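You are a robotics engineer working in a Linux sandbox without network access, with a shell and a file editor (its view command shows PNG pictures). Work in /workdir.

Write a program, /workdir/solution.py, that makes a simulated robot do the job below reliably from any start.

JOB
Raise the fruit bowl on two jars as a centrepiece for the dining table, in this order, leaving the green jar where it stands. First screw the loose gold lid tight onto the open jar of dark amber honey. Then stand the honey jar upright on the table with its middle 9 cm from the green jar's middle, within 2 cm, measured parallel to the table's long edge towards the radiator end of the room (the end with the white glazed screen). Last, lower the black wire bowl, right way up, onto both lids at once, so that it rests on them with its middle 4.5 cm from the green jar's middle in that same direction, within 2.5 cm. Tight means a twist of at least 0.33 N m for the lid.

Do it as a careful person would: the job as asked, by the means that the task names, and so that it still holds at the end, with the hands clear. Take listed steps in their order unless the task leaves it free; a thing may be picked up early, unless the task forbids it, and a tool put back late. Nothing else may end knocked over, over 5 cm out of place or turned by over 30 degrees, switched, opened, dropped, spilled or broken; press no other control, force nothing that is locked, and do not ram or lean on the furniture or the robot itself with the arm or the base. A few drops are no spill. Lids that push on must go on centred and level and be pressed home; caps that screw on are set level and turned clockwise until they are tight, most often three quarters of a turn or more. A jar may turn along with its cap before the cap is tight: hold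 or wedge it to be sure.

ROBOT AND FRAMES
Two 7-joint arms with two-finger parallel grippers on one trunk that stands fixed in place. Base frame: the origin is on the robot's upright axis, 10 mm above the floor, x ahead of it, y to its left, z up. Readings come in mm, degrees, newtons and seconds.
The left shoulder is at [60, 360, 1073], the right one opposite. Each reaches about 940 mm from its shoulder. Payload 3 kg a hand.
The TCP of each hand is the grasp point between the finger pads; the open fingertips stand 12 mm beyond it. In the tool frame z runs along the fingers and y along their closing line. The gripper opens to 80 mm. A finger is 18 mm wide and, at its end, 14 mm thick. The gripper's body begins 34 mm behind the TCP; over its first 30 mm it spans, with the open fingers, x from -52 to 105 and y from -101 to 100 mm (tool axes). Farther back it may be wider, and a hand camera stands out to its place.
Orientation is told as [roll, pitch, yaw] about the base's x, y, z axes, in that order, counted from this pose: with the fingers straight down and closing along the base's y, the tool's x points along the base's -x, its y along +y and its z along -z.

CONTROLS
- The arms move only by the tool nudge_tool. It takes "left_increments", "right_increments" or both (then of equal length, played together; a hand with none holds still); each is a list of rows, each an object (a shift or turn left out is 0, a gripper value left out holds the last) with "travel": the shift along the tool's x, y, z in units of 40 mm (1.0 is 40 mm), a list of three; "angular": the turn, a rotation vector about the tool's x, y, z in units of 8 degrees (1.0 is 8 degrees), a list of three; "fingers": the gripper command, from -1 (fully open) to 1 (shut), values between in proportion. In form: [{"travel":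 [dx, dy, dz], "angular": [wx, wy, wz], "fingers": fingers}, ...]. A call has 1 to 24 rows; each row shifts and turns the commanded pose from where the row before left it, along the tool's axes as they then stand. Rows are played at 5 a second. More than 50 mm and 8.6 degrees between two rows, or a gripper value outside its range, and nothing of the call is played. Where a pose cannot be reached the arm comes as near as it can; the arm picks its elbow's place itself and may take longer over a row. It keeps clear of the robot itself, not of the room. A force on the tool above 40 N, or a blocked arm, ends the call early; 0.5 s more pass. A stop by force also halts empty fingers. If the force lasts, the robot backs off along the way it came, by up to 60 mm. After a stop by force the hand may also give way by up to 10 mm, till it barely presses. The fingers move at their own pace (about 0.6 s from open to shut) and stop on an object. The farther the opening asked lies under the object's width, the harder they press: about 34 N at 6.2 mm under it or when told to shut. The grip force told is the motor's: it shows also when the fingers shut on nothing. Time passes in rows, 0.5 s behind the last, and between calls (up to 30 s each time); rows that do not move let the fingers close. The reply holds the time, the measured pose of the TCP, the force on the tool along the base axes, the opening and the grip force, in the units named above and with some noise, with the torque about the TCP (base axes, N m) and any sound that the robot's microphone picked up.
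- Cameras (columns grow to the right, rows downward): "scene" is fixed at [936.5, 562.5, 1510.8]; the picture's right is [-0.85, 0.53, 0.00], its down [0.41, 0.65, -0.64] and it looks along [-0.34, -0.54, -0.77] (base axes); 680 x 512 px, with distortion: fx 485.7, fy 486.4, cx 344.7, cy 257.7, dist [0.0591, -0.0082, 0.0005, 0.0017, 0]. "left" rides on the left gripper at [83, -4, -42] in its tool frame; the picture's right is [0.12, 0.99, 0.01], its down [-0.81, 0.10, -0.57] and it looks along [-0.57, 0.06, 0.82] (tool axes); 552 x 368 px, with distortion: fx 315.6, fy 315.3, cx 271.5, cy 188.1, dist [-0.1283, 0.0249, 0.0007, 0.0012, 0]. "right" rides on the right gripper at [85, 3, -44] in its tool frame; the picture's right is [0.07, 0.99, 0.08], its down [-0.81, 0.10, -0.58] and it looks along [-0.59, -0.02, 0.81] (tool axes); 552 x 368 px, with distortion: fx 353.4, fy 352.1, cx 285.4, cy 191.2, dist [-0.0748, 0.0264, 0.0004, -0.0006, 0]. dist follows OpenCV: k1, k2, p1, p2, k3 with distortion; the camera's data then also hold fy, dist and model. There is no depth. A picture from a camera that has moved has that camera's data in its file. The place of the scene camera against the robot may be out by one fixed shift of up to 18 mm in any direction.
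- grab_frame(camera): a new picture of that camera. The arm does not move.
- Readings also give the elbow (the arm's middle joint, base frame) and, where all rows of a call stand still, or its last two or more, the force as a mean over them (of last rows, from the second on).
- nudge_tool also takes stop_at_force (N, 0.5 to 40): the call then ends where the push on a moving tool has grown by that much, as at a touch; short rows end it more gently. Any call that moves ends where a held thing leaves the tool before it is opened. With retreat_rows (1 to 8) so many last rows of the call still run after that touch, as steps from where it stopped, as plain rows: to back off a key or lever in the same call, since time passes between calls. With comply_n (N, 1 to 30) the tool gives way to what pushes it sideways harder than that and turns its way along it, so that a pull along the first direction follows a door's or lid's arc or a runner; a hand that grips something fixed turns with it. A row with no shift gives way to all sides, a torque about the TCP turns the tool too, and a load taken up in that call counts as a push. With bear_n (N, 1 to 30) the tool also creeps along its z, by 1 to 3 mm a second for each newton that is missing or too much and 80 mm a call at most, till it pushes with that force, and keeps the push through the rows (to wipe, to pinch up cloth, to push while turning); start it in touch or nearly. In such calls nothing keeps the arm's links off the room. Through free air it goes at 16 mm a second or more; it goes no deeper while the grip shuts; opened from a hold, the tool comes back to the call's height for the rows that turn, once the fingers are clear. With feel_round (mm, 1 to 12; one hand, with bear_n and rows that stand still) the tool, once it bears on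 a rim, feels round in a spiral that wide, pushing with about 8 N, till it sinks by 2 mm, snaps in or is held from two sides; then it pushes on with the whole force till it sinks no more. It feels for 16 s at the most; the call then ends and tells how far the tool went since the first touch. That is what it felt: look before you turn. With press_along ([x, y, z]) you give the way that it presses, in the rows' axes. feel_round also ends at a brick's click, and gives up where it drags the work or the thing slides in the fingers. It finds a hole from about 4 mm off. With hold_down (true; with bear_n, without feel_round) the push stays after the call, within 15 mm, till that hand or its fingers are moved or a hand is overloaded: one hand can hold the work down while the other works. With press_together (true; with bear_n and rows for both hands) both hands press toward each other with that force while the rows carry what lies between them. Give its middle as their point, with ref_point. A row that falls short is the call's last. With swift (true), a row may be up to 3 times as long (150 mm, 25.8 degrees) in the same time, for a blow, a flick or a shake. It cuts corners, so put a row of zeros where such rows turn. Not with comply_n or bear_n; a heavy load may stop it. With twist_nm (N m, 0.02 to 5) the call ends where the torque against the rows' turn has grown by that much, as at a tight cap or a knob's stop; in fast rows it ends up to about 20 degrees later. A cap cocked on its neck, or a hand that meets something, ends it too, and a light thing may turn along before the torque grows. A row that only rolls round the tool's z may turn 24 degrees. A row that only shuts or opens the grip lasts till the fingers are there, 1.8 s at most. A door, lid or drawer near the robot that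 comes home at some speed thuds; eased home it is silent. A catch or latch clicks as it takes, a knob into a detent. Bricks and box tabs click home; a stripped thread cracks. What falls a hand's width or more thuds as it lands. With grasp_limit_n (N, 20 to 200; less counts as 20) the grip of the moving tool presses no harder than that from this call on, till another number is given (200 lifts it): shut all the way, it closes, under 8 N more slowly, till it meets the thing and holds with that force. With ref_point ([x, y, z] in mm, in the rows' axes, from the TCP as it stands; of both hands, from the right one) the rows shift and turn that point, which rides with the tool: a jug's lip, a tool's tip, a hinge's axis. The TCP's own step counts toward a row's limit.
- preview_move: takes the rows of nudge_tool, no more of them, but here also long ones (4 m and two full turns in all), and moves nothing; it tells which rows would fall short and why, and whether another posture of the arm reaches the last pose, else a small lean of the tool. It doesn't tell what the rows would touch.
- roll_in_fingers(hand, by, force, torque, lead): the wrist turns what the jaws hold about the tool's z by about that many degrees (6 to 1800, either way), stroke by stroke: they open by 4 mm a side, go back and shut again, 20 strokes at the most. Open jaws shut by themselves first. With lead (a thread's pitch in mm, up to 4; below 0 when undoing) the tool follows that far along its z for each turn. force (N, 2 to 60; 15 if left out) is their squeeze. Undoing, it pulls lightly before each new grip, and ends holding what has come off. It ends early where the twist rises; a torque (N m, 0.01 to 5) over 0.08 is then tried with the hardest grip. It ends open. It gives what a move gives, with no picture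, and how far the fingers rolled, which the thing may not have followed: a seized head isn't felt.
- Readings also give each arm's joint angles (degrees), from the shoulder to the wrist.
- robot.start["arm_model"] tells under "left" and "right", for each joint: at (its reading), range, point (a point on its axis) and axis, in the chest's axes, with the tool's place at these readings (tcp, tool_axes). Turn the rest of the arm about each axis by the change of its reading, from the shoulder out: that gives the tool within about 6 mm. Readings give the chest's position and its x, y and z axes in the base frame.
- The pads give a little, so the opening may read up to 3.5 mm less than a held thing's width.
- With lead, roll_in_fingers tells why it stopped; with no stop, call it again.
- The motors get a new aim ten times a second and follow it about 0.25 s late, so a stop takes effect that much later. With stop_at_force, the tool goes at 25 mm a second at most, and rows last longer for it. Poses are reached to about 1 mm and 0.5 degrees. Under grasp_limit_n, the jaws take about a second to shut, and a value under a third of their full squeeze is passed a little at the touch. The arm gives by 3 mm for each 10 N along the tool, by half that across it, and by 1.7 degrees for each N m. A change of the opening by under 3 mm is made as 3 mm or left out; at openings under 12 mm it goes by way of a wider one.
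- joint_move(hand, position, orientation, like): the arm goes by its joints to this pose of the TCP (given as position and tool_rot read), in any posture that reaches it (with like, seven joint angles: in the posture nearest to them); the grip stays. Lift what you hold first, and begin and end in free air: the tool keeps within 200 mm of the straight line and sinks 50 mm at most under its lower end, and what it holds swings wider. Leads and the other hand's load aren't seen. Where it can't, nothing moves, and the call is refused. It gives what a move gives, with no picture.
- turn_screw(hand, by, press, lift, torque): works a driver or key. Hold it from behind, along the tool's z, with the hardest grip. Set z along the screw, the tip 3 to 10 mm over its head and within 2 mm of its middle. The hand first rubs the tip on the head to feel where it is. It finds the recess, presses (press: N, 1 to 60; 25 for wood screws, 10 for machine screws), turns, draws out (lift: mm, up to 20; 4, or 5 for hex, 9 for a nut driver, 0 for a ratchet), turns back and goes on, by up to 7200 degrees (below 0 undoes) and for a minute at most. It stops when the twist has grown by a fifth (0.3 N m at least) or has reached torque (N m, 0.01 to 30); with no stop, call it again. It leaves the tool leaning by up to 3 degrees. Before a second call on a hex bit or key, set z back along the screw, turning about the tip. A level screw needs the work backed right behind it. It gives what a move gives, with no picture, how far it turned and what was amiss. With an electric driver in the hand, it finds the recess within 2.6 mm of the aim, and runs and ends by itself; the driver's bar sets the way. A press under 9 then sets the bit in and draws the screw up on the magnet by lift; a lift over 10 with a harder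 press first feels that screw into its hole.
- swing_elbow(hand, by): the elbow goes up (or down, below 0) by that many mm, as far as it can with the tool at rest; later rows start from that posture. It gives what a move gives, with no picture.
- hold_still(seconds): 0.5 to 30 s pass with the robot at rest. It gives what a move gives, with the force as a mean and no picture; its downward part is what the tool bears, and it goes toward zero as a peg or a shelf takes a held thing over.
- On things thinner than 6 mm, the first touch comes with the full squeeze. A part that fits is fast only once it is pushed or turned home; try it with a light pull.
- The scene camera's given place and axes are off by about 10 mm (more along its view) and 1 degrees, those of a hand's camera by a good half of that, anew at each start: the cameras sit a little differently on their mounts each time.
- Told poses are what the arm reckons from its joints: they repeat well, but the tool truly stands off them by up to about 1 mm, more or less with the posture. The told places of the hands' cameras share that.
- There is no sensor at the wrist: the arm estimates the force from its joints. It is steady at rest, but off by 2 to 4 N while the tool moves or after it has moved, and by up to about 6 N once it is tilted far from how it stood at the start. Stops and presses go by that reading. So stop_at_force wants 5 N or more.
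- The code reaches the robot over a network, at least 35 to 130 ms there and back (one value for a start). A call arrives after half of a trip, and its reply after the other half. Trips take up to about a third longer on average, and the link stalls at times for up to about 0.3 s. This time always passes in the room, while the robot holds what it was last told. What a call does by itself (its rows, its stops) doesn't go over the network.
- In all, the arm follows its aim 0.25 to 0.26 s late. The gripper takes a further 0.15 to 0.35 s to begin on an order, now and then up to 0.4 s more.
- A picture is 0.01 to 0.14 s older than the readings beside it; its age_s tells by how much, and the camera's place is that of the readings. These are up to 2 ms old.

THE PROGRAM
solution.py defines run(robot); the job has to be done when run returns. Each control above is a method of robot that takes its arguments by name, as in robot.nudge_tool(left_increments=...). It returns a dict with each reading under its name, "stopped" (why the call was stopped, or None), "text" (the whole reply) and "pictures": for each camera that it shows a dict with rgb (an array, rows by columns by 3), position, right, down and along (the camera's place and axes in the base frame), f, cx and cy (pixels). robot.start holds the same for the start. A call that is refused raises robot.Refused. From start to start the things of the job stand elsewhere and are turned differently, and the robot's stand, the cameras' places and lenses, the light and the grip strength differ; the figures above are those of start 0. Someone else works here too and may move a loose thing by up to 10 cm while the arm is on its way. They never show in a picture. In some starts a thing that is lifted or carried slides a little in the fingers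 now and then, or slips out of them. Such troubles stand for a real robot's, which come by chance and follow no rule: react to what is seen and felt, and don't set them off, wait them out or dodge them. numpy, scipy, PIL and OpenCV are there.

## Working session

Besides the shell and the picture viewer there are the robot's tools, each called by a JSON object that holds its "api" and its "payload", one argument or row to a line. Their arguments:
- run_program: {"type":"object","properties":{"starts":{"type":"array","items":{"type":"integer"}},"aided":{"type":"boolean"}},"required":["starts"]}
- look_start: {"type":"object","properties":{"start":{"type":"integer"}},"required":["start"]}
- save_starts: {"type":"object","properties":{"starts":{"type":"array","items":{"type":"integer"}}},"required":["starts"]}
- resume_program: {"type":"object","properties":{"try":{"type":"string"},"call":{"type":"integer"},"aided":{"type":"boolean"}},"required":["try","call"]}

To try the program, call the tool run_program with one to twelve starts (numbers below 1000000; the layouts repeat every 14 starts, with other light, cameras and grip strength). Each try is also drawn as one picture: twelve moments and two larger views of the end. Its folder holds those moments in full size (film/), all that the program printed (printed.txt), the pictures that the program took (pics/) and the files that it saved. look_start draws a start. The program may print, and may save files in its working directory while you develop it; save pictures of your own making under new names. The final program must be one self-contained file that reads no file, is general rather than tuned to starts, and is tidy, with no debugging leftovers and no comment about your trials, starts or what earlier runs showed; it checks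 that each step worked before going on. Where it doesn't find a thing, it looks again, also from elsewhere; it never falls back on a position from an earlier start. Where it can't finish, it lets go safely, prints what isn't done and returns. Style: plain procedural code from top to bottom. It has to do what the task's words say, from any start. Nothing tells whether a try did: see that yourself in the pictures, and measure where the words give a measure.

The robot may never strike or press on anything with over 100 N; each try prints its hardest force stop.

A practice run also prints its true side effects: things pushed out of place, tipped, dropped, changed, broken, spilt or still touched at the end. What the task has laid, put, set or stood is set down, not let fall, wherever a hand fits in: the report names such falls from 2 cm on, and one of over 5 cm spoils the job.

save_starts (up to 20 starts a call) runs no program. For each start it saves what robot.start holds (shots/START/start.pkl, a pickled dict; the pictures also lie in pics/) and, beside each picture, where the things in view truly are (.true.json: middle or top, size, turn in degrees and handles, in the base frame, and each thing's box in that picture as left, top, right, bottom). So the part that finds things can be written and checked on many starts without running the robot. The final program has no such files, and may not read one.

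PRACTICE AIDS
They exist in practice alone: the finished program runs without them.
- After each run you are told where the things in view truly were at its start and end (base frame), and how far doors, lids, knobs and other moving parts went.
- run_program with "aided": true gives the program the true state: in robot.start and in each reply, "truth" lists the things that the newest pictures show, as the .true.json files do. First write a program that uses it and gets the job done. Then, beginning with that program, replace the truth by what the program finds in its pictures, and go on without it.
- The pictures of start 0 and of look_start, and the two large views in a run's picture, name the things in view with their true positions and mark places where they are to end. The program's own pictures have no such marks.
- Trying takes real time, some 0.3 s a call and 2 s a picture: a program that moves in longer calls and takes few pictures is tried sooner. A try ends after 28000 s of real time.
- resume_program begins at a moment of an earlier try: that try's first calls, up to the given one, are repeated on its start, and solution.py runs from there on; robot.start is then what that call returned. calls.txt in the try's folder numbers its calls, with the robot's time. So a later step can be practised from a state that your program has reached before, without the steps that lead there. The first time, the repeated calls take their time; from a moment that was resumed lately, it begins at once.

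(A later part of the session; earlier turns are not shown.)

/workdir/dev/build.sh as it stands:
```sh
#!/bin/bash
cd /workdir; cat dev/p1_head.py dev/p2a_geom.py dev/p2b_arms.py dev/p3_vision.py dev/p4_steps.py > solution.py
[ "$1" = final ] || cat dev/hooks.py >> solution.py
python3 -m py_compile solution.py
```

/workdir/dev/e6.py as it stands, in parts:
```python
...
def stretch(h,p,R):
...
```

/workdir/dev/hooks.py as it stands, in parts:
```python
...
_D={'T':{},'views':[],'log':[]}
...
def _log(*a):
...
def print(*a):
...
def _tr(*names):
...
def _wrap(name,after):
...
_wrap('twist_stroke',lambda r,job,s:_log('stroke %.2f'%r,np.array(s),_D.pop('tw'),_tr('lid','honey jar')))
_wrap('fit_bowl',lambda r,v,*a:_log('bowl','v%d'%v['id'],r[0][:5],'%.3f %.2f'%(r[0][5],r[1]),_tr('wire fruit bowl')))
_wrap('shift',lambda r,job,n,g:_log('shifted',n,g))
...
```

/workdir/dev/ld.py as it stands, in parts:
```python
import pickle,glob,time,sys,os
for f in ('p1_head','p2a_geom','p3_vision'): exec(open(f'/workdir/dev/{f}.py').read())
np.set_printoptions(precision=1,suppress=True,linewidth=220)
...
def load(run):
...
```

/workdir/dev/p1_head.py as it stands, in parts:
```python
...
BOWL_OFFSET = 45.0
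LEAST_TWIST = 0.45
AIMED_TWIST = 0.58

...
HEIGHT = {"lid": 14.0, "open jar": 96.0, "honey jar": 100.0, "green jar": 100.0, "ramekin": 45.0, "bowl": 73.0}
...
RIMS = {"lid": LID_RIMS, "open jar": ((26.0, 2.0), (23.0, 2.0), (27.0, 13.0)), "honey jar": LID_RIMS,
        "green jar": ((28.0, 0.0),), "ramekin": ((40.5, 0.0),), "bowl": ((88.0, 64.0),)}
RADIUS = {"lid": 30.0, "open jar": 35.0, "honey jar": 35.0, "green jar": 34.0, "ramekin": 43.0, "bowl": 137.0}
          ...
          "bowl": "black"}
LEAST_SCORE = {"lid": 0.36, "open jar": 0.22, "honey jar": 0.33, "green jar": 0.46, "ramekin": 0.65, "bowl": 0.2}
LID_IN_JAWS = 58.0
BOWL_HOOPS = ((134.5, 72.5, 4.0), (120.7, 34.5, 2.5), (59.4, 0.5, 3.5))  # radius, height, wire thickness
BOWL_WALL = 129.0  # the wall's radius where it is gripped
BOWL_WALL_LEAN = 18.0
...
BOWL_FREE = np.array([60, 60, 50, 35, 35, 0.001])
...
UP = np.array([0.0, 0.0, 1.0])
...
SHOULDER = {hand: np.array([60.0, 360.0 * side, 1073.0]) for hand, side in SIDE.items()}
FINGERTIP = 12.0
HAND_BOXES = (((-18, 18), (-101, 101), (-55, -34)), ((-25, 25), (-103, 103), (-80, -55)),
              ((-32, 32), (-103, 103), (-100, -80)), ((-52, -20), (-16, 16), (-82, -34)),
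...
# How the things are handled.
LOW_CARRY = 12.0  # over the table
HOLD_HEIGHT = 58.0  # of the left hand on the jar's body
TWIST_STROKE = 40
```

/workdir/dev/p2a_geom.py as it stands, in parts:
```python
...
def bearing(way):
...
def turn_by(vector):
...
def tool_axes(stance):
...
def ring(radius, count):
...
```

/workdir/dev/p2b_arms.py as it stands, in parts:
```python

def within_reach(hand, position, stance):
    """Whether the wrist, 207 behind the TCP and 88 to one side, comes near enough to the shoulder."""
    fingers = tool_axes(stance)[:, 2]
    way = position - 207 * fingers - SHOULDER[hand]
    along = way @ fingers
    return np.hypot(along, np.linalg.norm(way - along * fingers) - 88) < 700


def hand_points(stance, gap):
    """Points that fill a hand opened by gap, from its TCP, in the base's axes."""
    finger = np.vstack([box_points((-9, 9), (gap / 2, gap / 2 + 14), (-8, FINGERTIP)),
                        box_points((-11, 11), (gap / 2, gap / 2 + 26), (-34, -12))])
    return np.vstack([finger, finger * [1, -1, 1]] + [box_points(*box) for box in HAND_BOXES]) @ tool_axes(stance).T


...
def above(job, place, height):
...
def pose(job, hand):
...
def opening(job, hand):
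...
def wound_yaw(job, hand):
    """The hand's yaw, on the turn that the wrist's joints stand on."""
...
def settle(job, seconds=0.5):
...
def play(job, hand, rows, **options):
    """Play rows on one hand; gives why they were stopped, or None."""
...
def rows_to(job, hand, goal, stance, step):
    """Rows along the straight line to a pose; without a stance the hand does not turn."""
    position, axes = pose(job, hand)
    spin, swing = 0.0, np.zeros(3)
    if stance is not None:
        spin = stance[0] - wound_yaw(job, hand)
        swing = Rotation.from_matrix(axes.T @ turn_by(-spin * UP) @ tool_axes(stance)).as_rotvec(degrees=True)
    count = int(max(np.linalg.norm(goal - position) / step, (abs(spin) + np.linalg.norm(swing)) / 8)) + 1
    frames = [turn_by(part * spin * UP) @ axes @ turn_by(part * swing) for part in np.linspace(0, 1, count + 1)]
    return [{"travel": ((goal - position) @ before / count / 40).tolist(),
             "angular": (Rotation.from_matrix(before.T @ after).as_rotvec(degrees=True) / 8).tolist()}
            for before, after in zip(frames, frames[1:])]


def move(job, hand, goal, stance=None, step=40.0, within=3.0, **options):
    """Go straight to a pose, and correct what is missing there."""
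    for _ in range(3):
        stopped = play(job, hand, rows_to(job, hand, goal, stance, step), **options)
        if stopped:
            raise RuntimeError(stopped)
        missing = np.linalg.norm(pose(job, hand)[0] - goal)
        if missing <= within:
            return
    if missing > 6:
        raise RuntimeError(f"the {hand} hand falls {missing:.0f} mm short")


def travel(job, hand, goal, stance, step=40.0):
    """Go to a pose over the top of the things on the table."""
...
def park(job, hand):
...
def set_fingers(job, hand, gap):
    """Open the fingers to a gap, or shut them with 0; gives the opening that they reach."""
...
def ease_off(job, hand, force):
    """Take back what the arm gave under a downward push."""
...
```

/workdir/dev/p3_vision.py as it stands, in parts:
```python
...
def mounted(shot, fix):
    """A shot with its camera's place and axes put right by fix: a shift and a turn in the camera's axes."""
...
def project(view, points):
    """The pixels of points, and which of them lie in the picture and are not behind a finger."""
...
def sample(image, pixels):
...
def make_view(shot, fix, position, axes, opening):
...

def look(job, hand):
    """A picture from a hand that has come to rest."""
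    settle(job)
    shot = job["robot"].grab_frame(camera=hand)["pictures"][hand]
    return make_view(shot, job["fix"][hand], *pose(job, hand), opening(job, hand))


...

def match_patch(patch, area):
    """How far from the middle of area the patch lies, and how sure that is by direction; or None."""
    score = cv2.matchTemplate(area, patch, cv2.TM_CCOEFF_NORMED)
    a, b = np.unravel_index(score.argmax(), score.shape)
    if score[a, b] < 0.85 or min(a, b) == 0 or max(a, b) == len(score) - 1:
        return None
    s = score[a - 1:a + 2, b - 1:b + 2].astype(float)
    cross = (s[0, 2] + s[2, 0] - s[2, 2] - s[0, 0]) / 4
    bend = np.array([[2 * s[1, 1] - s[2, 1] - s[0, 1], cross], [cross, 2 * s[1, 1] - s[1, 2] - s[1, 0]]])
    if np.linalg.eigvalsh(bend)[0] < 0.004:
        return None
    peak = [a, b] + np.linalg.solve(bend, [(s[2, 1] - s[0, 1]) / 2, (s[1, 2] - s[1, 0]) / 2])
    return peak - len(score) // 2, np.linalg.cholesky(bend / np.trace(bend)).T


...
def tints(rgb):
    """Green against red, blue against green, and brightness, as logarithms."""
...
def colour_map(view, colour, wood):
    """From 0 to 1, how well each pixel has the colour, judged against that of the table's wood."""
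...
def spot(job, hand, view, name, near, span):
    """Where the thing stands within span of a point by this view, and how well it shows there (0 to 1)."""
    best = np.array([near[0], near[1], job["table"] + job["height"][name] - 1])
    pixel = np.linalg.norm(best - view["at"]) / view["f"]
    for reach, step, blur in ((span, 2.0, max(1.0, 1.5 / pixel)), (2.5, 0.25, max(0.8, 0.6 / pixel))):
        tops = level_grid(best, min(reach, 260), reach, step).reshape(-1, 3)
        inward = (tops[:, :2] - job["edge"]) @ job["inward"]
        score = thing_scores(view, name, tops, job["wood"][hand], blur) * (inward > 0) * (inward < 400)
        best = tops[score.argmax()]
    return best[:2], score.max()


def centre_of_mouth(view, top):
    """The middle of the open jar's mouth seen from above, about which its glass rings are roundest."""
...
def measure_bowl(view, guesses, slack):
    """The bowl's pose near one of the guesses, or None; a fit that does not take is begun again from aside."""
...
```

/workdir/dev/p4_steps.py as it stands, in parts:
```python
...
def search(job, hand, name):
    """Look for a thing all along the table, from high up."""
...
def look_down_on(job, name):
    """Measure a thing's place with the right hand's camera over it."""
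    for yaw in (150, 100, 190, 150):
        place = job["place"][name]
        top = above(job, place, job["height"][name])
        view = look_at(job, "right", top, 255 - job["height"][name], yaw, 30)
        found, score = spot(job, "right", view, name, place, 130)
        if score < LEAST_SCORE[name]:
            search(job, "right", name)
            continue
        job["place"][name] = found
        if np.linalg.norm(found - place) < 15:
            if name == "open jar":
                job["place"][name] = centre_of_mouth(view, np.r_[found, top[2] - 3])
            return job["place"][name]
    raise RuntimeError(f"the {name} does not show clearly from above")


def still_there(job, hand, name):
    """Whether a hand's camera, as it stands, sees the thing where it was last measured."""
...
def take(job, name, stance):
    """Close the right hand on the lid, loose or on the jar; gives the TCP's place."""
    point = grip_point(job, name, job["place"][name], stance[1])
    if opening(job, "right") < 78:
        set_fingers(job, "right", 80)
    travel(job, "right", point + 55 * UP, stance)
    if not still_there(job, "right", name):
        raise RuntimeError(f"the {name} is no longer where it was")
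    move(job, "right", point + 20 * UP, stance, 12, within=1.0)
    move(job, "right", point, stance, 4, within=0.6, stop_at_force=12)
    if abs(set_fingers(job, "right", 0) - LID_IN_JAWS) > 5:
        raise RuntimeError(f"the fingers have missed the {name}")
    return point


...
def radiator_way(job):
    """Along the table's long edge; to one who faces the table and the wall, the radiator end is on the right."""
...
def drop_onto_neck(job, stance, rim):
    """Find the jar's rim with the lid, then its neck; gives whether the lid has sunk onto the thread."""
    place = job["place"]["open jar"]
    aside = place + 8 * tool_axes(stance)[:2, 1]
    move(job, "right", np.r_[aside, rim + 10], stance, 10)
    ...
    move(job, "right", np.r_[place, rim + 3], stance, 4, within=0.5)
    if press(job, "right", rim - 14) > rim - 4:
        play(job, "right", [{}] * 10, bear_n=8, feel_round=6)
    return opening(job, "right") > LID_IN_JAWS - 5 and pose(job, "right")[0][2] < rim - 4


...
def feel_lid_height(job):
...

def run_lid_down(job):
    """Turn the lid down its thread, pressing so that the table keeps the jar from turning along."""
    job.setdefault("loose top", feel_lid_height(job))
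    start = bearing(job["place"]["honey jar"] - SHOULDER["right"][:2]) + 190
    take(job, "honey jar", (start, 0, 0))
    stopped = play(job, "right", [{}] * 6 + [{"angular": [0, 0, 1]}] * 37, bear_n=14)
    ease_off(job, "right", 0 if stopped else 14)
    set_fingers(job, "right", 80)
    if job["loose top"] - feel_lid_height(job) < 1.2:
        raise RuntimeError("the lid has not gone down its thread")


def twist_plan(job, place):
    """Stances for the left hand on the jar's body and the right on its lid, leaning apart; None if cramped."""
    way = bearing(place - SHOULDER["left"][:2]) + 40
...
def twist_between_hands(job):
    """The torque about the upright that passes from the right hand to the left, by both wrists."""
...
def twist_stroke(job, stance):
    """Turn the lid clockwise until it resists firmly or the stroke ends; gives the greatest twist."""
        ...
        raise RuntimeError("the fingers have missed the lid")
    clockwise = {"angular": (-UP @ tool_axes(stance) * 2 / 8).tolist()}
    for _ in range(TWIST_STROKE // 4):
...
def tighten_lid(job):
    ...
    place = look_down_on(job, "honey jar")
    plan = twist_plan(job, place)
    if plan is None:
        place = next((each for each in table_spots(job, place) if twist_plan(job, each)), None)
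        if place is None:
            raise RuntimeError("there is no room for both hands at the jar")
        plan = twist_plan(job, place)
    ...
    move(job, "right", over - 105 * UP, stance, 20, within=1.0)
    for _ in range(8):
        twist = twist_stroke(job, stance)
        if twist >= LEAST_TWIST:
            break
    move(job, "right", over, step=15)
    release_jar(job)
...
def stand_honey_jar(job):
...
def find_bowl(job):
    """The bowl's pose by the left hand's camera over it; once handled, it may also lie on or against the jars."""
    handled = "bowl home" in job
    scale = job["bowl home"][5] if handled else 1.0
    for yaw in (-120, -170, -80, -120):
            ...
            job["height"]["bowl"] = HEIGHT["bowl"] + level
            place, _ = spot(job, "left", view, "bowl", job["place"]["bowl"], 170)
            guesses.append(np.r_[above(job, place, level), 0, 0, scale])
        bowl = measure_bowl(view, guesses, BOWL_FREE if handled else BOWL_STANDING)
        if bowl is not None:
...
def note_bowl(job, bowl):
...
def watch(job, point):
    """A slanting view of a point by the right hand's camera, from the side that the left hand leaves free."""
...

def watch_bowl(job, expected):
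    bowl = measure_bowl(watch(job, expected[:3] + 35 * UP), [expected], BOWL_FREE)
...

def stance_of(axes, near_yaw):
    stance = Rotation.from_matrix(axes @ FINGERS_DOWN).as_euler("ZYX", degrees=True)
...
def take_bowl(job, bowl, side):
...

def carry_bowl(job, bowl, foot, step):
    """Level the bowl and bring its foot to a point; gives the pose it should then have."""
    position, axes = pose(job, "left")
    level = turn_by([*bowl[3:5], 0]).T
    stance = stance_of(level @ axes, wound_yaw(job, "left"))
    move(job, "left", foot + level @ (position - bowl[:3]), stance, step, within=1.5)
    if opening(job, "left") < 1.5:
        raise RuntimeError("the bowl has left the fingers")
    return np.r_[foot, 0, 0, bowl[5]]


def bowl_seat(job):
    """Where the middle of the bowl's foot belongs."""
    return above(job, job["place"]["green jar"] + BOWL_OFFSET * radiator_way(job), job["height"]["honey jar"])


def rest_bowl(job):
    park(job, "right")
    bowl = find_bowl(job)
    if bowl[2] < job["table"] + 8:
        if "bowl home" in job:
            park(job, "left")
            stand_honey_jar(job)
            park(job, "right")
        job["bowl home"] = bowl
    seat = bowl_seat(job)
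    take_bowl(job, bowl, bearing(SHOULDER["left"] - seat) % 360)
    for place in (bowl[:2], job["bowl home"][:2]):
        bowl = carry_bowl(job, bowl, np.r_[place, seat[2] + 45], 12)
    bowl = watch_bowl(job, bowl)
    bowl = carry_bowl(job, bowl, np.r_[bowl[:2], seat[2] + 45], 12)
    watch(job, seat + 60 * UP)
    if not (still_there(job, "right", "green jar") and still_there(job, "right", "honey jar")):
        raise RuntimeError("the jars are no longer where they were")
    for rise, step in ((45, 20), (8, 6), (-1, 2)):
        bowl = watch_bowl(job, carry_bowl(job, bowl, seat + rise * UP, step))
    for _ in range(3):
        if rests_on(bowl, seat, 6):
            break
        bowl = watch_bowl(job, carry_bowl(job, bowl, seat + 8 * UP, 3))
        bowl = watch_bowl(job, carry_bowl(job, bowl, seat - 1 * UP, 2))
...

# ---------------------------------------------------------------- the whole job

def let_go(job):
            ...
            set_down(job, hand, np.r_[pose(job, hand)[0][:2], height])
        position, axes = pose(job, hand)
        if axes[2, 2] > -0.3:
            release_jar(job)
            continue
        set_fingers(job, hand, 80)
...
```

```bash
cd /workdir && sed -n '/STEP seat_lid/,/STEP tighten/p' runs/021_start13/log.txt | cut -c1-130 | tail -32; cat > tmp/a.py <<'EOF'
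exec(open('/workdir/dev/ld.py').read())
V,job=load('runs/021_start15'); ims=[]
for i in (29,31):
    v=V[i]; ims.append(np.hstack([v['rgb'][...,::-1],cv2.cvtColor((colour_map(v,'green',job['wood']['right'])*255).astype(np.uint8),cv2.COLOR_GRAY2BGR)]))
    t=v['T']['jar of pesto']['centre']; px,_=project(v,np.r_[t[:2],t[2]+50]+ring(15,8)[None]); print(sample(v['rgb'],px)[0,:3],np.round(100*(tints(sample(v['rgb'],px))-job['wood']['right']))[0,:3])
print(job['wood']['right']*100)
cv2.imwrite('tmp/a.png',np.vstack(ims))
EOF
python3 tmp/a.py
```

```text
[60 95s] STEP seat_lid
[64 101s] spot right v15 lid [ 710.5 -232.6] 0.60 err [0.5 1.4]
[64 101s] spot right v15 open jar [654.8 -67.3] 0.42 err [ 0.8 -2.3]
[64 101s] spot right v15 green jar [746.5 108.4] 0.75 err [-3.5 -1.6]
[67 108s] spot right v16 open jar [654.2 -64.8] 0.71 err [0.2 0.2]
[67 108s] mouth [655.9 -66.5] hone[654 -65 782]t0y-96
[70 111s] spot right v17 lid [ 710.2 -233.8] 0.79 err [0.2 0.2]
[74 115s] spot right v18 lid [ 711.2 -234.3] 0.59 err [ 1.2 -0.3]
[80 123s] take lid [ 710.2 -233.8  747.6] (150, 0, 0) 58.6 21.3
[81 125s]   mv nudge_tool lid[ 710 -233  860]t0y-179
[82 127s]   mv nudge_tool lid[656 -66 892]t0y-179
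[84 128s] spot right v19 open jar [654.9 -63.8] 0.38 err [0.9 1.2]
[85 130s]   mv nudge_tool lid[652 -73 847]t1y-179
[86 131s]   mv nudge_tool lid[652 -73 838]t1y-179
[88 134s] press [652.8 -73.  843.2] F 8.13
[90 136s]   mv nudge_tool lid[655 -67 841]t0y-179
[93 140s]   mv nudge_tool lid[656 -66 833]t10y180
[94 141s] press [656.3 -66.3 838.4] F 7.63
[94 141s] neck True [656.3 -66.3 838.4]
[97 144s] STEP run_lid_down
[101 148s] spot right v20 honey jar [655.8 -66.5] 0.71 err [ 1.8 -1.5]
[108 158s] press [656.3 -66.2 853.2] F 7.86
[111 162s] lidtop 841.2 lid[655 -66 832]t10y180 hone[654 -65 782]t0y-97
[114 165s] spot right v21 honey jar [655.3 -66. ] 0.57 err [ 1.3 -1. ]
[118 171s] take honey jar [655.8 -66.5 838.2] (np.float64(216.2216780026073), 0, 0) 59.5 20.7
[119 176s]   mv nudge_tool hone[659 -65 782]t0y-108
[119 176s]   mv nudge_tool lid[658 -65 831]t7y34
[122 184s]   mv nudge_tool lid[659 -65 830]t0y-118
[129 196s] spot right v22 honey jar [659.3 -65.5] 0.66 err [ 0.3 -0.5]
[136 205s] press [659.2 -65.3 848.6] F 8.29
[139 209s] lidtop 836.6 lid[659 -65 830]t0y-118 hone[659 -65 782]t0y-108
[139 209s] STEP tighten_lid
[[ 59 112  36]
 [ 60 113  38]
 [ 55 106  33]] [[ 90. -33. -42.]
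 [ 90. -29. -41.]
 [ 91. -35. -47.]]
[[ 74 128  50]
 [ 74 131  49]
 [ 64 123  40]] [[ 83. -18. -30.]
 [ 85. -21. -28.]
 [ 92. -33. -33.]]
[-32.  -67.7 520.9]
```

View /workdir/tmp/a.png

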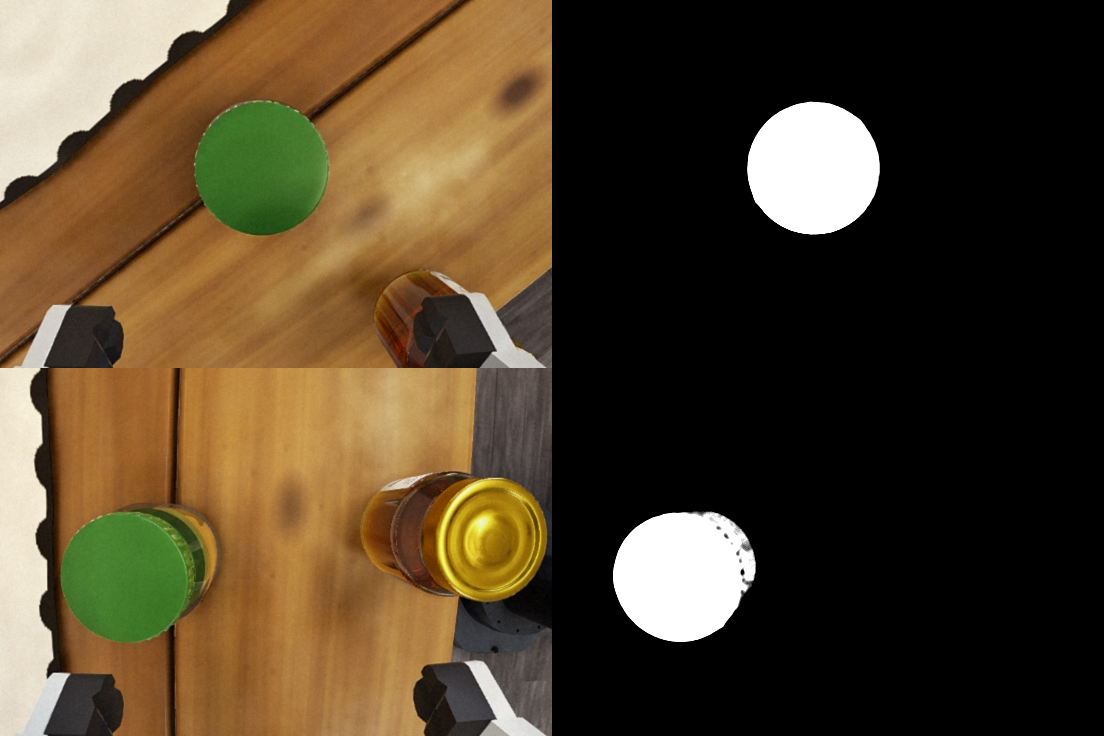

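```bash
cd /workdir && cat > tmp/b.py <<'EOF'
import re,glob,sys,numpy as np
for a in sys.argv[1:]:
  for run in sorted(glob.glob(a)):
    L=open(run+'/log.txt').read()
    seg=L[L.index('STEP seat_lid'):L.index('STEP tighten')] if 'STEP tighten' in L else ''
    if not seg: continue
    P=[[float(x) for x in m.split()] for m in re.findall(r'press \[([^\]]*)\]',L)]
    tz=P[0][2]-12
    print(run[5:],'true tz',re.search(r'level \S+ \[.*, (\S+)\]',L)[1],'felt %.1f'%tz,'presses',[round(p[2]-tz,1) for p in P[1:]],'tops',[(round(float(a)-tz,1),b) for a,b in re.findall(r'lidtop (\S+) lid\[[^\]]*\]t(\d+)',seg)],'F',re.findall(r'take lid.* (\S+)\n',seg))
EOF
python3 tmp/b.py 'runs/02[01]_*'
cat > tmp/a.py <<'EOF'
exec(open('/workdir/dev/ld.py').read())
E=[]
for run in sorted(glob.glob('runs/02[01]_*'))+['runs/016_start34']:
    V,job=load(run); job['height']=dict(HEIGHT); v=V[16]; t=np.array(v['T']['honey jar']['centre'][:2],float)
    f,s=spot(job,'right',v,'open jar',t,30); m=centre_of_mouth(v,np.r_[f,job['table']+93])
    w=V[17]; tl=np.array(w['T']['lid']['centre'][:2],float); l,_=spot(job,'right',w,'lid',tl,30)
    print(run[5:],f-t,m-t,l-tl, 'cam',v['at']-np.r_[t,job['table']]); E.append([f-t,m-t,(f+m)/2-t,f-t-(l-tl),m-t-(l-tl)])
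print(np.linalg.norm(E,axis=-1).mean(0),np.linalg.norm(E,axis=-1).max(0))
EOF
python3 tmp/a.py
```

```text
020_start0 true tz 725.0 felt 725.2 presses [109.2, 101.8, 114.1, 111.7] tops [(102.1, '0'), (99.7, '0')] F ['34.1']
020_start2 true tz 735.0 felt 735.7 presses [109.3, 101.9, 114.2, 111.5] tops [(102.2, '0'), (99.5, '0')] F ['35.8']
020_start3 true tz 728.0 felt 727.9 presses [109.1, 101.7, 114.3, 111.6] tops [(102.3, '0'), (99.6, '0')] F ['26.6']
020_start4 true tz 738.0 felt 738.5 presses [109.2, 108.2, 114.5, 111.4] tops [(102.5, '0'), (99.4, '0')] F ['33.8']
020_start5 true tz 732.0 felt 732.1 presses [109.4, 101.7, 114.7, 111.9] tops [(102.7, '0'), (99.9, '0')] F ['27.5']
020_start7 true tz 743.0 felt 744.0 presses [108.7, 101.5, 114.2, 111.5] tops [(102.2, '0'), (99.5, '0')] F ['38.9']
021_start10 true tz 726.0 felt 726.8 presses [108.4, 101.1, 114.5, 111.7] tops [(102.5, '0'), (99.7, '0')] F ['40.5']
021_start11 true tz 726.0 felt 726.2 presses [109.3, 101.8, 114.3, 111.3] tops [(102.3, '0'), (99.3, '0')] F ['37.8']
021_start12 true tz 727.0 felt 727.0 presses [113.0, 105.5, 114.3, 111.8] tops [(102.3, '0'), (99.8, '0')] F ['26.1']
021_start13 true tz 734.0 felt 734.4 presses [108.8, 104.0, 118.8, 114.2] tops [(106.8, '10'), (102.2, '0')] F ['21.3']
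021_start14 true tz 725.0 felt 725.6 presses [109.2, 101.6, 114.1, 111.7] tops [(102.1, '0'), (99.7, '0')] F ['42.8']
021_start15 true tz 734.0 felt 733.9 presses [109.1, 108.2, 114.5, 111.8] tops [(102.5, '0'), (99.8, '0')] F ['36.6']
021_start8 true tz 727.0 felt 728.3 presses [113.0, 112.9, 114.4, 111.7] tops [(102.4, '0'), (99.7, '0')] F ['30.0']
021_start9 true tz 740.0 felt 739.4 presses [108.8, 101.3, 114.4, 111.7] tops [(102.4, '0'), (99.7, '0')] F ['30.7']
020_start0 [0. 0.] [ 1.1 -1.4] [ 0.5 -1.2] cam [ 10.7  -6.4 252.6]
020_start1 [-0.5  0.8] [1.  0.3] [ 1.5 -0.5] cam [ 13.1   1.1 251.4]
020_start2 [-1.2  1.5] [1.1 0.8] [0.2 0.5] cam [  9.6   2.9 262.4]
020_start3 [-0.2 -0.2] [ 0.5 -0.8] [ 0.2 -0.5] cam [ 21.8  -2.  263.4]
020_start4 [1.2 0.2] [ 1.2 -1. ] [ 0.2 -1. ] cam [ 21.9 -19.6 239.2]
020_start5 [0.8 1.8] [0.2 0.3] [0.2 0.5] cam [ 12.7 -11.1 253. ]
020_start7 [-0.2  1.8] [0.2 0.1] [ 0.2 -0.5] cam [ 15.1   1.7 256.6]
021_start10 [-0.5 -1. ] [ 0.4 -1.1] [ 1.  -1.2] cam [ 17.1 -16.7 259.2]
021_start11 [-2.2 -0.5] [-0.3 -0.5] [ 0.2 -0.5] cam [  7.7  -4.9 251.2]
021_start12 [2.2 1.5] [0.4 0.4] [0.5 0.2] cam [  1.6  -1.2 249.6]
021_start13 [0.5 0.5] [ 2.2 -1.6] [0.2 0. ] cam [ 23.4 -13.8 257.7]
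021_start14 [-0.2  0.5] [ 0.5 -0.4] [0.2 0.5] cam [ 18.8 -13.5 250.9]
021_start15 [1.2 2.2] [0.3 1.4] [2.  0.5] cam [ 11.   -4.9 254.3]
021_start8 [-0.2 -2. ] [ 0.2 -0.2] [ 0.5 -0.2] cam [ 16.4 -17.9 258.8]
021_start9 [0. 0.] [ 0.  -0.7] [-0.2 -0.8] cam [ 20.7 -11.7 245.4]
016_start34 [0.8 2.5] [0.9 0.8] [0.5 0. ] cam [ 15.4  -3.2 256.1]
[1.4 1.  1.1 1.6 0.8] [2.7 2.7 2.  2.5 2.5]
```

```bash
cd /workdir && grep -E "take honey" runs/021_start9/log.txt | tail -2; cat > tmp/a.py <<'EOF'
exec(open('/workdir/dev/ld.py').read())
sys.path.insert(0,'dev'); import kin
V,job=load('runs/021_start9')
def rv(hand,position,axes):
    fingers=axes[:,2]; way=position-207*fingers-SHOULDER[hand]; along=way@fingers
    return np.hypot(along,np.linalg.norm(way-along*fingers)-88)
lens,along=job['mount']['right']
p0=np.array([760.7,40.3,739.4+96.7+40]); p1=np.array([756,131,839.4])-tool_axes((150,30,0))@(lens+155*along)
print(p1,rv('right',p1,tool_axes((150,30,0))))
while not within_reach('right',p1,(150,30,0)): p1[:2]+=0.01*(SHOULDER['right']-p1)[:2]
for s0 in ((110,-10,0),(150,10,0),(30,-10,0),(175,0,0),(60,-10,0)):
    print(s0,[round(rv('right',p0+(p1-p0)*t,tool_axes(np.array(s0)*(1-t)+t*np.array((150,30,0))))) for t in np.linspace(0,1,9)])
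for j4 in (6,15,27,35,45):
    p,R,pts=kin.fk('right',[30,60,0,j4,0,120,0]); print(j4,rv('right',p,R))
for j5 in (0,20,40,60):
    p,R,pts=kin.fk('right',[30,60,0,27,j5,100,0]); print('j5',j5,rv('right',p,R))
EOF
python3 tmp/a.py
```

```text
[151 223s] take honey jar [684.2 -63.1 836.1] (150, 0, 0) 58.1 30.7
[224 339s] take honey jar [ 666.5 -101.6  836.1] (80, -10, 0) 58.1 30.1
[728.8 147.3 908. ] 717.8314489454146Traceback (most recent call last):
  File "/workdir/tmp/a.py", line 10, in <module>
    while not within_reach('right',p1,(150,30,0)): p1[:2]+=0.01*(SHOULDER['right']-p1)[:2]
              ^^^^^^^^^^^^
NameError: name 'within_reach' is not defined
```

```bash
cd /workdir && sed -i "s/('p1_head','p2a_geom','p3_vision')/('p1_head','p2a_geom','p2b_arms','p3_vision')/" dev/ld.py && sed -i 's/(110,-10,0),(150,10,0)/(80,-10,0),(150,10,0)/' tmp/a.py && python3 tmp/a.py; grep -c "out of reach" runs/02[01]*/log.txt | tr '\n' ' '
```

```text
[728.8 147.3 908. ] 717.8314489454146
(80, -10, 0) [697, 710, 720, 726, 728, 725, 718, 707, 693]
(150, 10, 0) [702, 699, 696, 694, 693, 692, 692, 692, 693]
(30, -10, 0) [684, 702, 720, 734, 743, 743, 734, 716, 693]
(175, 0, 0) [719, 709, 700, 694, 689, 687, 687, 689, 693]
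(60, -10, 0) [689, 706, 720, 730, 734, 732, 724, 711, 693]
6 707.6045806339488
15 715.5234355470933
27 719.2743334053156
35 717.4329689485198
45 710.2608173248643
j5 0 719.2832062618099
j5 20 719.0642329152319
j5 40 718.5153727393151
j5 60 717.9057381246404
runs/020_start0/log.txt:0 runs/020_start1/log.txt:0 runs/020_start2/log.txt:0 runs/020_start3/log.txt:0 runs/020_start4/log.txt:0 runs/020_start5/log.txt:0 runs/020_start7/log.txt:0 runs/021_start10/log.txt:0 runs/021_start11/log.txt:0 runs/021_start12/log.txt:0 runs/021_start13/log.txt:0 runs/021_start14/log.txt:0 runs/021_start15/log.txt:0 runs/021_start8/log.txt:0 runs/021_start9/log.txt:6 
```

```bash
cd /workdir && for r in runs/02[01]_*; do echo -n "${r:5} "; awk '/spot left .*honey/{f=1} /STEP stand/{f=0} f&&/mv .*hone/{printf "%s %s%s%s%s | ", $1,$5,$6,$7,$8} f&&/stroke/{printf "S%s ", $1}' $r/log.txt | cut -c1-200; echo; done; grep -h "mv .*jar \[" runs/02[01]_*/log.txt | head; grep -h ">>" runs/02[01]_*/log.txt | sed 's/^[^>]*>>//' | cut -c1-200 | sort | uniq -c | sort -rn | head -12
```

```text
020_start0 
020_start1 
020_start2 S[210 

020_start3 S[219 

020_start4 S[199 

020_start5 S[222 

020_start7 S[199 

021_start10 [170 hone[601-114775]t1y162 | S[238 

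021_start11 [190 hone[643-132774]t0y133 | [193 hone[645-130774]t0y135 | S[194 [196 hone[643-136774]t0y138 | 

021_start12 S[187 

021_start13 S[200 S[238 S[276 S[315 S[354 S[391 S[418 

021_start14 S[200 

021_start15 [196 hone[632-77782]t0y-43 | S[197 

021_start8 S[206 

021_start9 S[197 [199 hone[667-101788]t0y-124 | 

      1  nudge_tool ['the right tool went since the first touch: [1.1, -2.7, -6.9]', 'stopped in row 10 (right hand): it sank and bears again, or is held from two sides; the commanded pose is now the measured
      1  nudge_tool ['the right tool went since the first touch: [-1.0, 2.3, -7.2]', 'stopped in row 10 (right hand): it sank and bears again, or is held from two sides; the commanded pose is now the measured
      1  nudge_tool ['the right tool went since the first touch: [-0.2, 0.0, -7.2]', 'stopped in row 10 (right hand): it sank and bears again, or is held from two sides; the commanded pose is now the measured
      1  nudge_tool ['stopped in row 5 (right hand): the held thing left the tool; the commanded pose is now the measured one']
      1  nudge_tool ['right hand out of reach, approached as far as the arm can: row 5 (row 5: the arm is stretched; short by 8.0 mm and 6.0 degrees)']
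      1  nudge_tool ['right hand out of reach, approached as far as the arm can: row 4 (row 4: the arm is stretched; short by 14.0 mm and 0.0 degrees)']
      1  nudge_tool ['right hand out of reach, approached as far as the arm can: row 2 (row 2: the arm is stretched; short by 8.0 mm and 5.0 degrees)']
      1  nudge_tool ['right hand out of reach, approached as far as the arm can: row 2 (row 2: the arm is stretched; short by 14.0 mm and 0.0 degrees)']
      1  nudge_tool ['right hand out of reach, approached as far as the arm can: row 1 (row 1: the arm is stretched; short by 7.0 mm and 0.0 degrees)']
      1  nudge_tool ['right hand out of reach, approached as far as the arm can: row 1 (row 1: the arm is stretched; short by 5.0 mm and 3.0 degrees)']
      1  nudge_tool ["stopped in row 6 (right hand): the force on the tool changed by as much as was asked; the commanded pose now lies on the row's line, as far along as the tool got"]
```

```bash
cd /workdir && python3 - <<'EOF'
def sub(s,a,b,n=1):
    assert s.count(a)>=1,a
    return s.replace(a,b)
def between(s,a,b,new):
    return s[:s.index(a)]+new+s[s.index(b):]
p=open('dev/p2b_arms.py').read()
p=between(p,'def within_reach','def hand_points','''def stretch(hand, position, axes):
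    """How far the wrist, 207 behind the TCP and 88 to one side, has to be from the shoulder."""
    way = position - 207 * axes[:, 2] - SHOULDER[hand]
    along = way @ axes[:, 2]
    return np.hypot(along, np.linalg.norm(way - along * axes[:, 2]) - 88)


def within_reach(hand, position, stance):
    return stretch(hand, position, tool_axes(stance)) < REACH - 6


def drawn_in(hand, position, axes):
    """The position, brought as much nearer to the shoulder as the arm's length asks."""
    while stretch(hand, position, axes) > REACH:
        position = position + 0.003 * (SHOULDER[hand] - position) * [1, 1, 0]
    return position


''')
p=between(p,'    frames = [turn_by','def move(','''    frames = [turn_by(part * spin * UP) @ axes @ turn_by(part * swing) for part in np.linspace(0, 1, count + 1)]
    way = [drawn_in(hand, point, frame) for point, frame in zip(np.linspace(position, goal, count + 1), frames)]
    return [{"travel": (shift @ before / 40).tolist(),
             "angular": (Rotation.from_matrix(before.T @ after).as_rotvec(degrees=True) / 8).tolist()}
            for shift, before, after in zip(np.diff(way, axis=0), frames, frames[1:])]


''')
p=sub(p,'''    """Go straight to a pose, and correct what is missing there."""
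''','''    """Go straight to a pose, as far as the arm reaches, and correct what is missing there."""
    goal = drawn_in(hand, goal, pose(job, hand)[1] if stance is None else tool_axes(stance))
''')
open('dev/p2b_arms.py','w').write(p)

h=open('dev/p1_head.py').read()
h=sub(h,'FINGERTIP = 12.0\n','REACH = 706.0  # from the shoulder to the wrist\nFINGERTIP = 12.0\n')
h=sub(h,'"green jar": ((28.0, 0.0),)','"green jar": ((28.6, 0.0),)').replace('"green jar": 0.46','"green jar": 0.4').replace('AIMED_TWIST = 0.58','AIMED_TWIST = 0.78')
h=sub(h,'LID_IN_JAWS = 58.0\n','LID_IN_JAWS = 58.0\nNECK_DROP = 6.3  # a lid that lies level on the thread has sunk at least this far past the rim\n')
open('dev/p1_head.py','w').write(h)

v=open('dev/p3_vision.py').read()
v=between(v,'def look(job','def match_patch','''def note_mount(job, hand, view):
    """Keep the place of a hand's camera and the way it looks, in the tool's axes."""
    position, axes = pose(job, hand)
    job["mount"][hand] = (view["at"] - position) @ axes, view["axes"][:, 2] @ axes


def look(job, hand):
    """A picture from a hand that has come to rest."""
    settle(job)
    shot = job["robot"].grab_frame(camera=hand)["pictures"][hand]
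    view = make_view(shot, job["fix"][hand], *pose(job, hand), opening(job, hand))
    note_mount(job, hand, view)
    return view


def look_at(job, hand, point, distance, yaw, pitch):
    """Aim a hand's camera at a point from that distance, or as nearly so as the arm reaches."""
    lens, along = job["mount"][hand]
    stance = (yaw, pitch, 0)
    travel(job, hand, point - tool_axes(stance) @ (lens + distance * along), stance)
    return look(job, hand)


''')
v=sub(v,'max(0.8, 0.6 / pixel)','max(0.8, 0.7 / pixel)')
open('dev/p3_vision.py','w').write(v)

s=open('dev/p4_steps.py').read()
s=sub(s,'''        top = above(job, place, job["height"][name])
        view = look_at(job, "right", top, 255 - job["height"][name], yaw, 30)
''','''        view = look_at(job, "right", above(job, place, 255), 0, yaw, 30)
''')
s=sub(s,'centre_of_mouth(view, np.r_[found, top[2] - 3])','centre_of_mouth(view, above(job, found, job["height"][name] - 3))')
s=sub(s,'> rim - 4:','> rim - NECK_DROP:'); s=sub(s,'< rim - 4\n','< rim - NECK_DROP\n')
s=between(s,'def run_lid_down','def twist_plan','''def run_lid_down(job):
    """Turn the lid down its thread, pressing so that the table keeps the jar from turning along."""
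    job.setdefault("loose top", feel_lid_height(job))
    for _ in range(3):
        take(job, "honey jar", (bearing(job["place"]["honey jar"] - SHOULDER["right"][:2]) + 190, 0, 0))
        stopped = play(job, "right", [{}] * 6 + [{"angular": [0, 0, 1]}] * 37, bear_n=14)
        ease_off(job, "right", 0 if stopped else 14)
        set_fingers(job, "right", 80)
        if job["loose top"] - feel_lid_height(job) > 1.5:
            return
    raise RuntimeError("the lid does not go down its thread")


''')
s=between(s,'    clockwise = {"angular"','    set_fingers(job, "right", 80)\n    return greatest','''    turned = 0
    while turned < TWIST_STROKE and greatest < AIMED_TWIST:
        rows = [{"angular": (-UP @ tool_axes(stance) * 2 / 8).tolist()}] * (1 if turned < 4 or greatest > 0.15 else 3)
        stopped = play(job, "right", rows)
        if stopped:
            raise RuntimeError(stopped)
        turned += 2 * len(rows)
        greatest = max(greatest, twist_between_hands(job) - unloaded)
''')
s=sub(s,'''        plan = twist_plan(job, place)
        shift(job, "honey jar", place)
''','''        plan = twist_plan(job, place)
        shift(job, "honey jar", place)
        if np.linalg.norm(look_down_on(job, "honey jar") - place) > 8:
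            raise RuntimeError("the honey jar is not where it was put")
''')
s=sub(s,'''    for _ in range(8):
        twist = twist_stroke(job, stance)
        if twist >= LEAST_TWIST:
            break
''','''    # A weak grip slips on the lid before the aimed twist, so two firm strokes running also count.
    twist = 0.0
    for _ in range(8):
        before, twist = twist, twist_stroke(job, stance)
        if twist >= AIMED_TWIST or min(before, twist) >= LEAST_TWIST:
            break
''')
s=sub(s,'''            place, _ = spot(job, "left", view, "bowl", job["place"]["bowl"], 170)
            guesses.append(np.r_[above(job, place, level), 0, 0, scale])
''','''            place, score = spot(job, "left", view, "bowl", job["place"]["bowl"], 170)
            if score > LEAST_SCORE["bowl"] / 2:
                guesses.append(np.r_[above(job, place, level), 0, 0, scale])
''')
s=sub(s,'''    handled = "bowl home" in job
''','''    if "bowl" not in job["place"]:
        search(job, "left", "bowl")
    handled = "bowl home" in job
''')
s=between(s,'def watch_bowl','def stance_of','''def watch_bowl(job, expected, foot):
    """The bowl's pose near the expected one, by a view of the place where its foot is meant to be."""
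    bowl = measure_bowl(watch(job, foot + 45 * UP), [expected], BOWL_FREE)
    if bowl is None:
        raise RuntimeError("the bowl does not show where it should be")
    note_bowl(job, bowl)
    return bowl


''')
s=between(s,'def carry_bowl','# ---------------------------------------------------------------- the whole job','''def carry_bowl(job, bowl, foot, step):
    """Level the bowl and bring its foot to a point; gives the pose it has then if it has followed the hand."""
    position, axes = pose(job, "left")
    level = turn_by([*bowl[3:5], 0]).T
    stance = stance_of(level @ axes, wound_yaw(job, "left"))
    move(job, "left", foot + level @ (position - bowl[:3]), stance, step, within=1.5)
    if opening(job, "left") < 1.5:
        raise RuntimeError("the bowl has left the fingers")
    reached, turned = pose(job, "left")
    return np.r_[reached + turned @ axes.T @ (bowl[:3] - position), 0, 0, bowl[5]]


def lower_bowl(job, bowl, seat):
    """Lower the bowl a little at a time until it no longer follows the hand, as it is too light to be felt."""
    while bowl[2] > seat[2] - 10:
        expected = carry_bowl(job, bowl, np.r_[seat[:2], min(bowl[2] - 3, seat[2] + 12)], 5)
        bowl = watch_bowl(job, expected, seat)
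        if expected[2] + 1.3 < bowl[2] < seat[2] + 10:
            return bowl
    raise RuntimeError("the bowl does not come to rest on the lids")


def rest_bowl(job):
    park(job, "right")
    bowl = find_bowl(job)
    if bowl[2] < job["table"] + 8:
        if "bowl home" in job:
            park(job, "left")
            stand_honey_jar(job)
            park(job, "right")
        job["bowl home"] = bowl
    seat = above(job, job["place"]["green jar"] + BOWL_OFFSET * radiator_way(job), job["height"]["honey jar"])
    lifted = np.r_[job["bowl home"][:2], seat[2] + BOWL_CARRY]

    take_bowl(job, bowl, bearing(SHOULDER["left"] - seat) % 360)
    bowl = carry_bowl(job, bowl, np.r_[bowl[:2], lifted[2]], 12)
    bowl = watch_bowl(job, carry_bowl(job, bowl, lifted, 20), lifted)
    bowl = carry_bowl(job, bowl, lifted, 12)
    watch(job, seat + 45 * UP)
    if not (still_there(job, "right", "green jar") and still_there(job, "right", "honey jar")):
        raise RuntimeError("the jars are no longer where they were")
    bowl = watch_bowl(job, carry_bowl(job, bowl, seat + BOWL_CARRY * UP, 20), seat)
    bowl = lower_bowl(job, bowl, seat)

    del job["put back"]["left"]
    set_fingers(job, "left", 40)
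    position, axes = pose(job, "left")
    move(job, "left", position - 70 * axes[:, 2], step=10)
    park(job, "left")
    bowl = watch_bowl(job, bowl, seat)
    park(job, "right")
    miss = np.linalg.norm(bowl[:2] - seat[:2])
    if miss > 14 or abs(bowl[2] - seat[2]) > 10 or np.hypot(*bowl[3:5]) > 3.5:
        raise RuntimeError("the bowl has not stayed in its place")
    print(f"The bowl rests on both lids, {miss:.0f} mm from its place.")


''')
s=sub(s,'''        position, axes = pose(job, hand)
        shot = robot.start["pictures"][hand]
        job["mount"][hand] = ((shot["position"] - position) @ axes, shot["along"] @ axes)
''','''        note_mount(job, hand, mounted(robot.start["pictures"][hand], job["fix"][hand]))
''')
s=sub(s,'''    while bowl[2] > seat[2] - 10:
        expected''','''    for _ in range(12):
        if bowl[2] < seat[2] - 10:
            break
        expected''')
open('dev/p4_steps.py','w').write(s)
h=open('dev/p1_head.py').read()
h=sub(h,'LOW_CARRY = 12.0  # over the table\n','LOW_CARRY = 12.0  # of the jar or lid over the table\nBOWL_CARRY = 45.0  # of the bowl over the lids\n')
open('dev/p1_head.py','w').write(h)
k=open('dev/hooks.py').read()
k=sub(k,"_wrap('fit_bowl',lambda r,v,*a:_log('bowl','v%d'%v['id'],r[0][:5],'%.3f %.2f'%(r[0][5],r[1]),_tr('wire fruit bowl')))","""_wrap('fit_bowl',lambda r,v,*a:_D.setdefault('fb',[]).append(round(float(r[1]),2)))
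_wrap('measure_bowl',lambda r,v,g,s:_log('bowl','v%d'%v['id'],r if r is None else (r[:5],'%.3f'%r[5]),'expz',[round(float(x[2]),1) for x in g],len(_D.get('fb',[])),max(_D.pop('fb',[0])),_tr('wire fruit bowl')))""")
open('dev/hooks.py','w').write(k)
EOF
dev/build.sh; python3 dev/evalspot.py 'runs/021_*'
```

```text
('green jar', 'close-right') 1 err 1.8 max 1.8 (021_start15:31) score min 0.61 (021_start15:31) mean 0.61 false max 0.15 t 0.1
('green jar', 'down') 9 err 0.7 max 1.7 (021_start10:35) score min 0.55 (021_start11:29) mean 0.61 false max 0.12 t 0.2
('green jar', 'far') 28 err 2.1 max 5.1 (021_start15:2) score min 0.58 (021_start9:1) mean 0.74 false max 0.35 t 0.3
('honey jar', 'close-left') 16 err 1.5 max 2.5 (021_start9:26) score min 0.48 (021_start14:27) mean 0.57 false max 0.24 t 0.3
('honey jar', 'close-right') 18 err 1.4 max 3.5 (021_start10:28) score min 0.59 (021_start13:21) mean 0.66 false max 0.17 t 0.2
('honey jar', 'down') 9 err 0.9 max 2.3 (021_start13:20) score min 0.69 (021_start13:20) mean 0.71 false max 0.21 t 0.2
('honey jar', 'far') 19 err 1.5 max 3.7 (021_start9:33) score min 0.52 (021_start9:29) mean 0.59 false max 0.27 t 0.4
('lid', 'close-right') 8 err 1.3 max 1.8 (021_start12:18) score min 0.55 (021_start12:18) mean 0.60 false max 0.09 t 0.2
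('lid', 'down') 8 err 0.8 max 1.8 (021_start15:17) score min 0.73 (021_start12:17) mean 0.77 false max 0.30 t 0.4
('lid', 'far') 24 err 2.5 max 4.8 (021_start12:15) score min 0.47 (021_start12:2) mean 0.59 false max 0.32 t 0.6
('open jar', 'close-right') 8 err 1.4 max 2.9 (021_start8:19) score min 0.37 (021_start13:19) mean 0.43 false max 0.09 t 0.2
('open jar', 'down') 8 err 1.4 max 2.6 (021_start12:16) score min 0.70 (021_start12:16) mean 0.72 false max 0.02 t 0.2
('open jar', 'far') 22 err 4.9 max 58.6 (021_start14:2) score min 0.23 (021_start10:2) mean 0.43 false max 0.34 t 0.4
```

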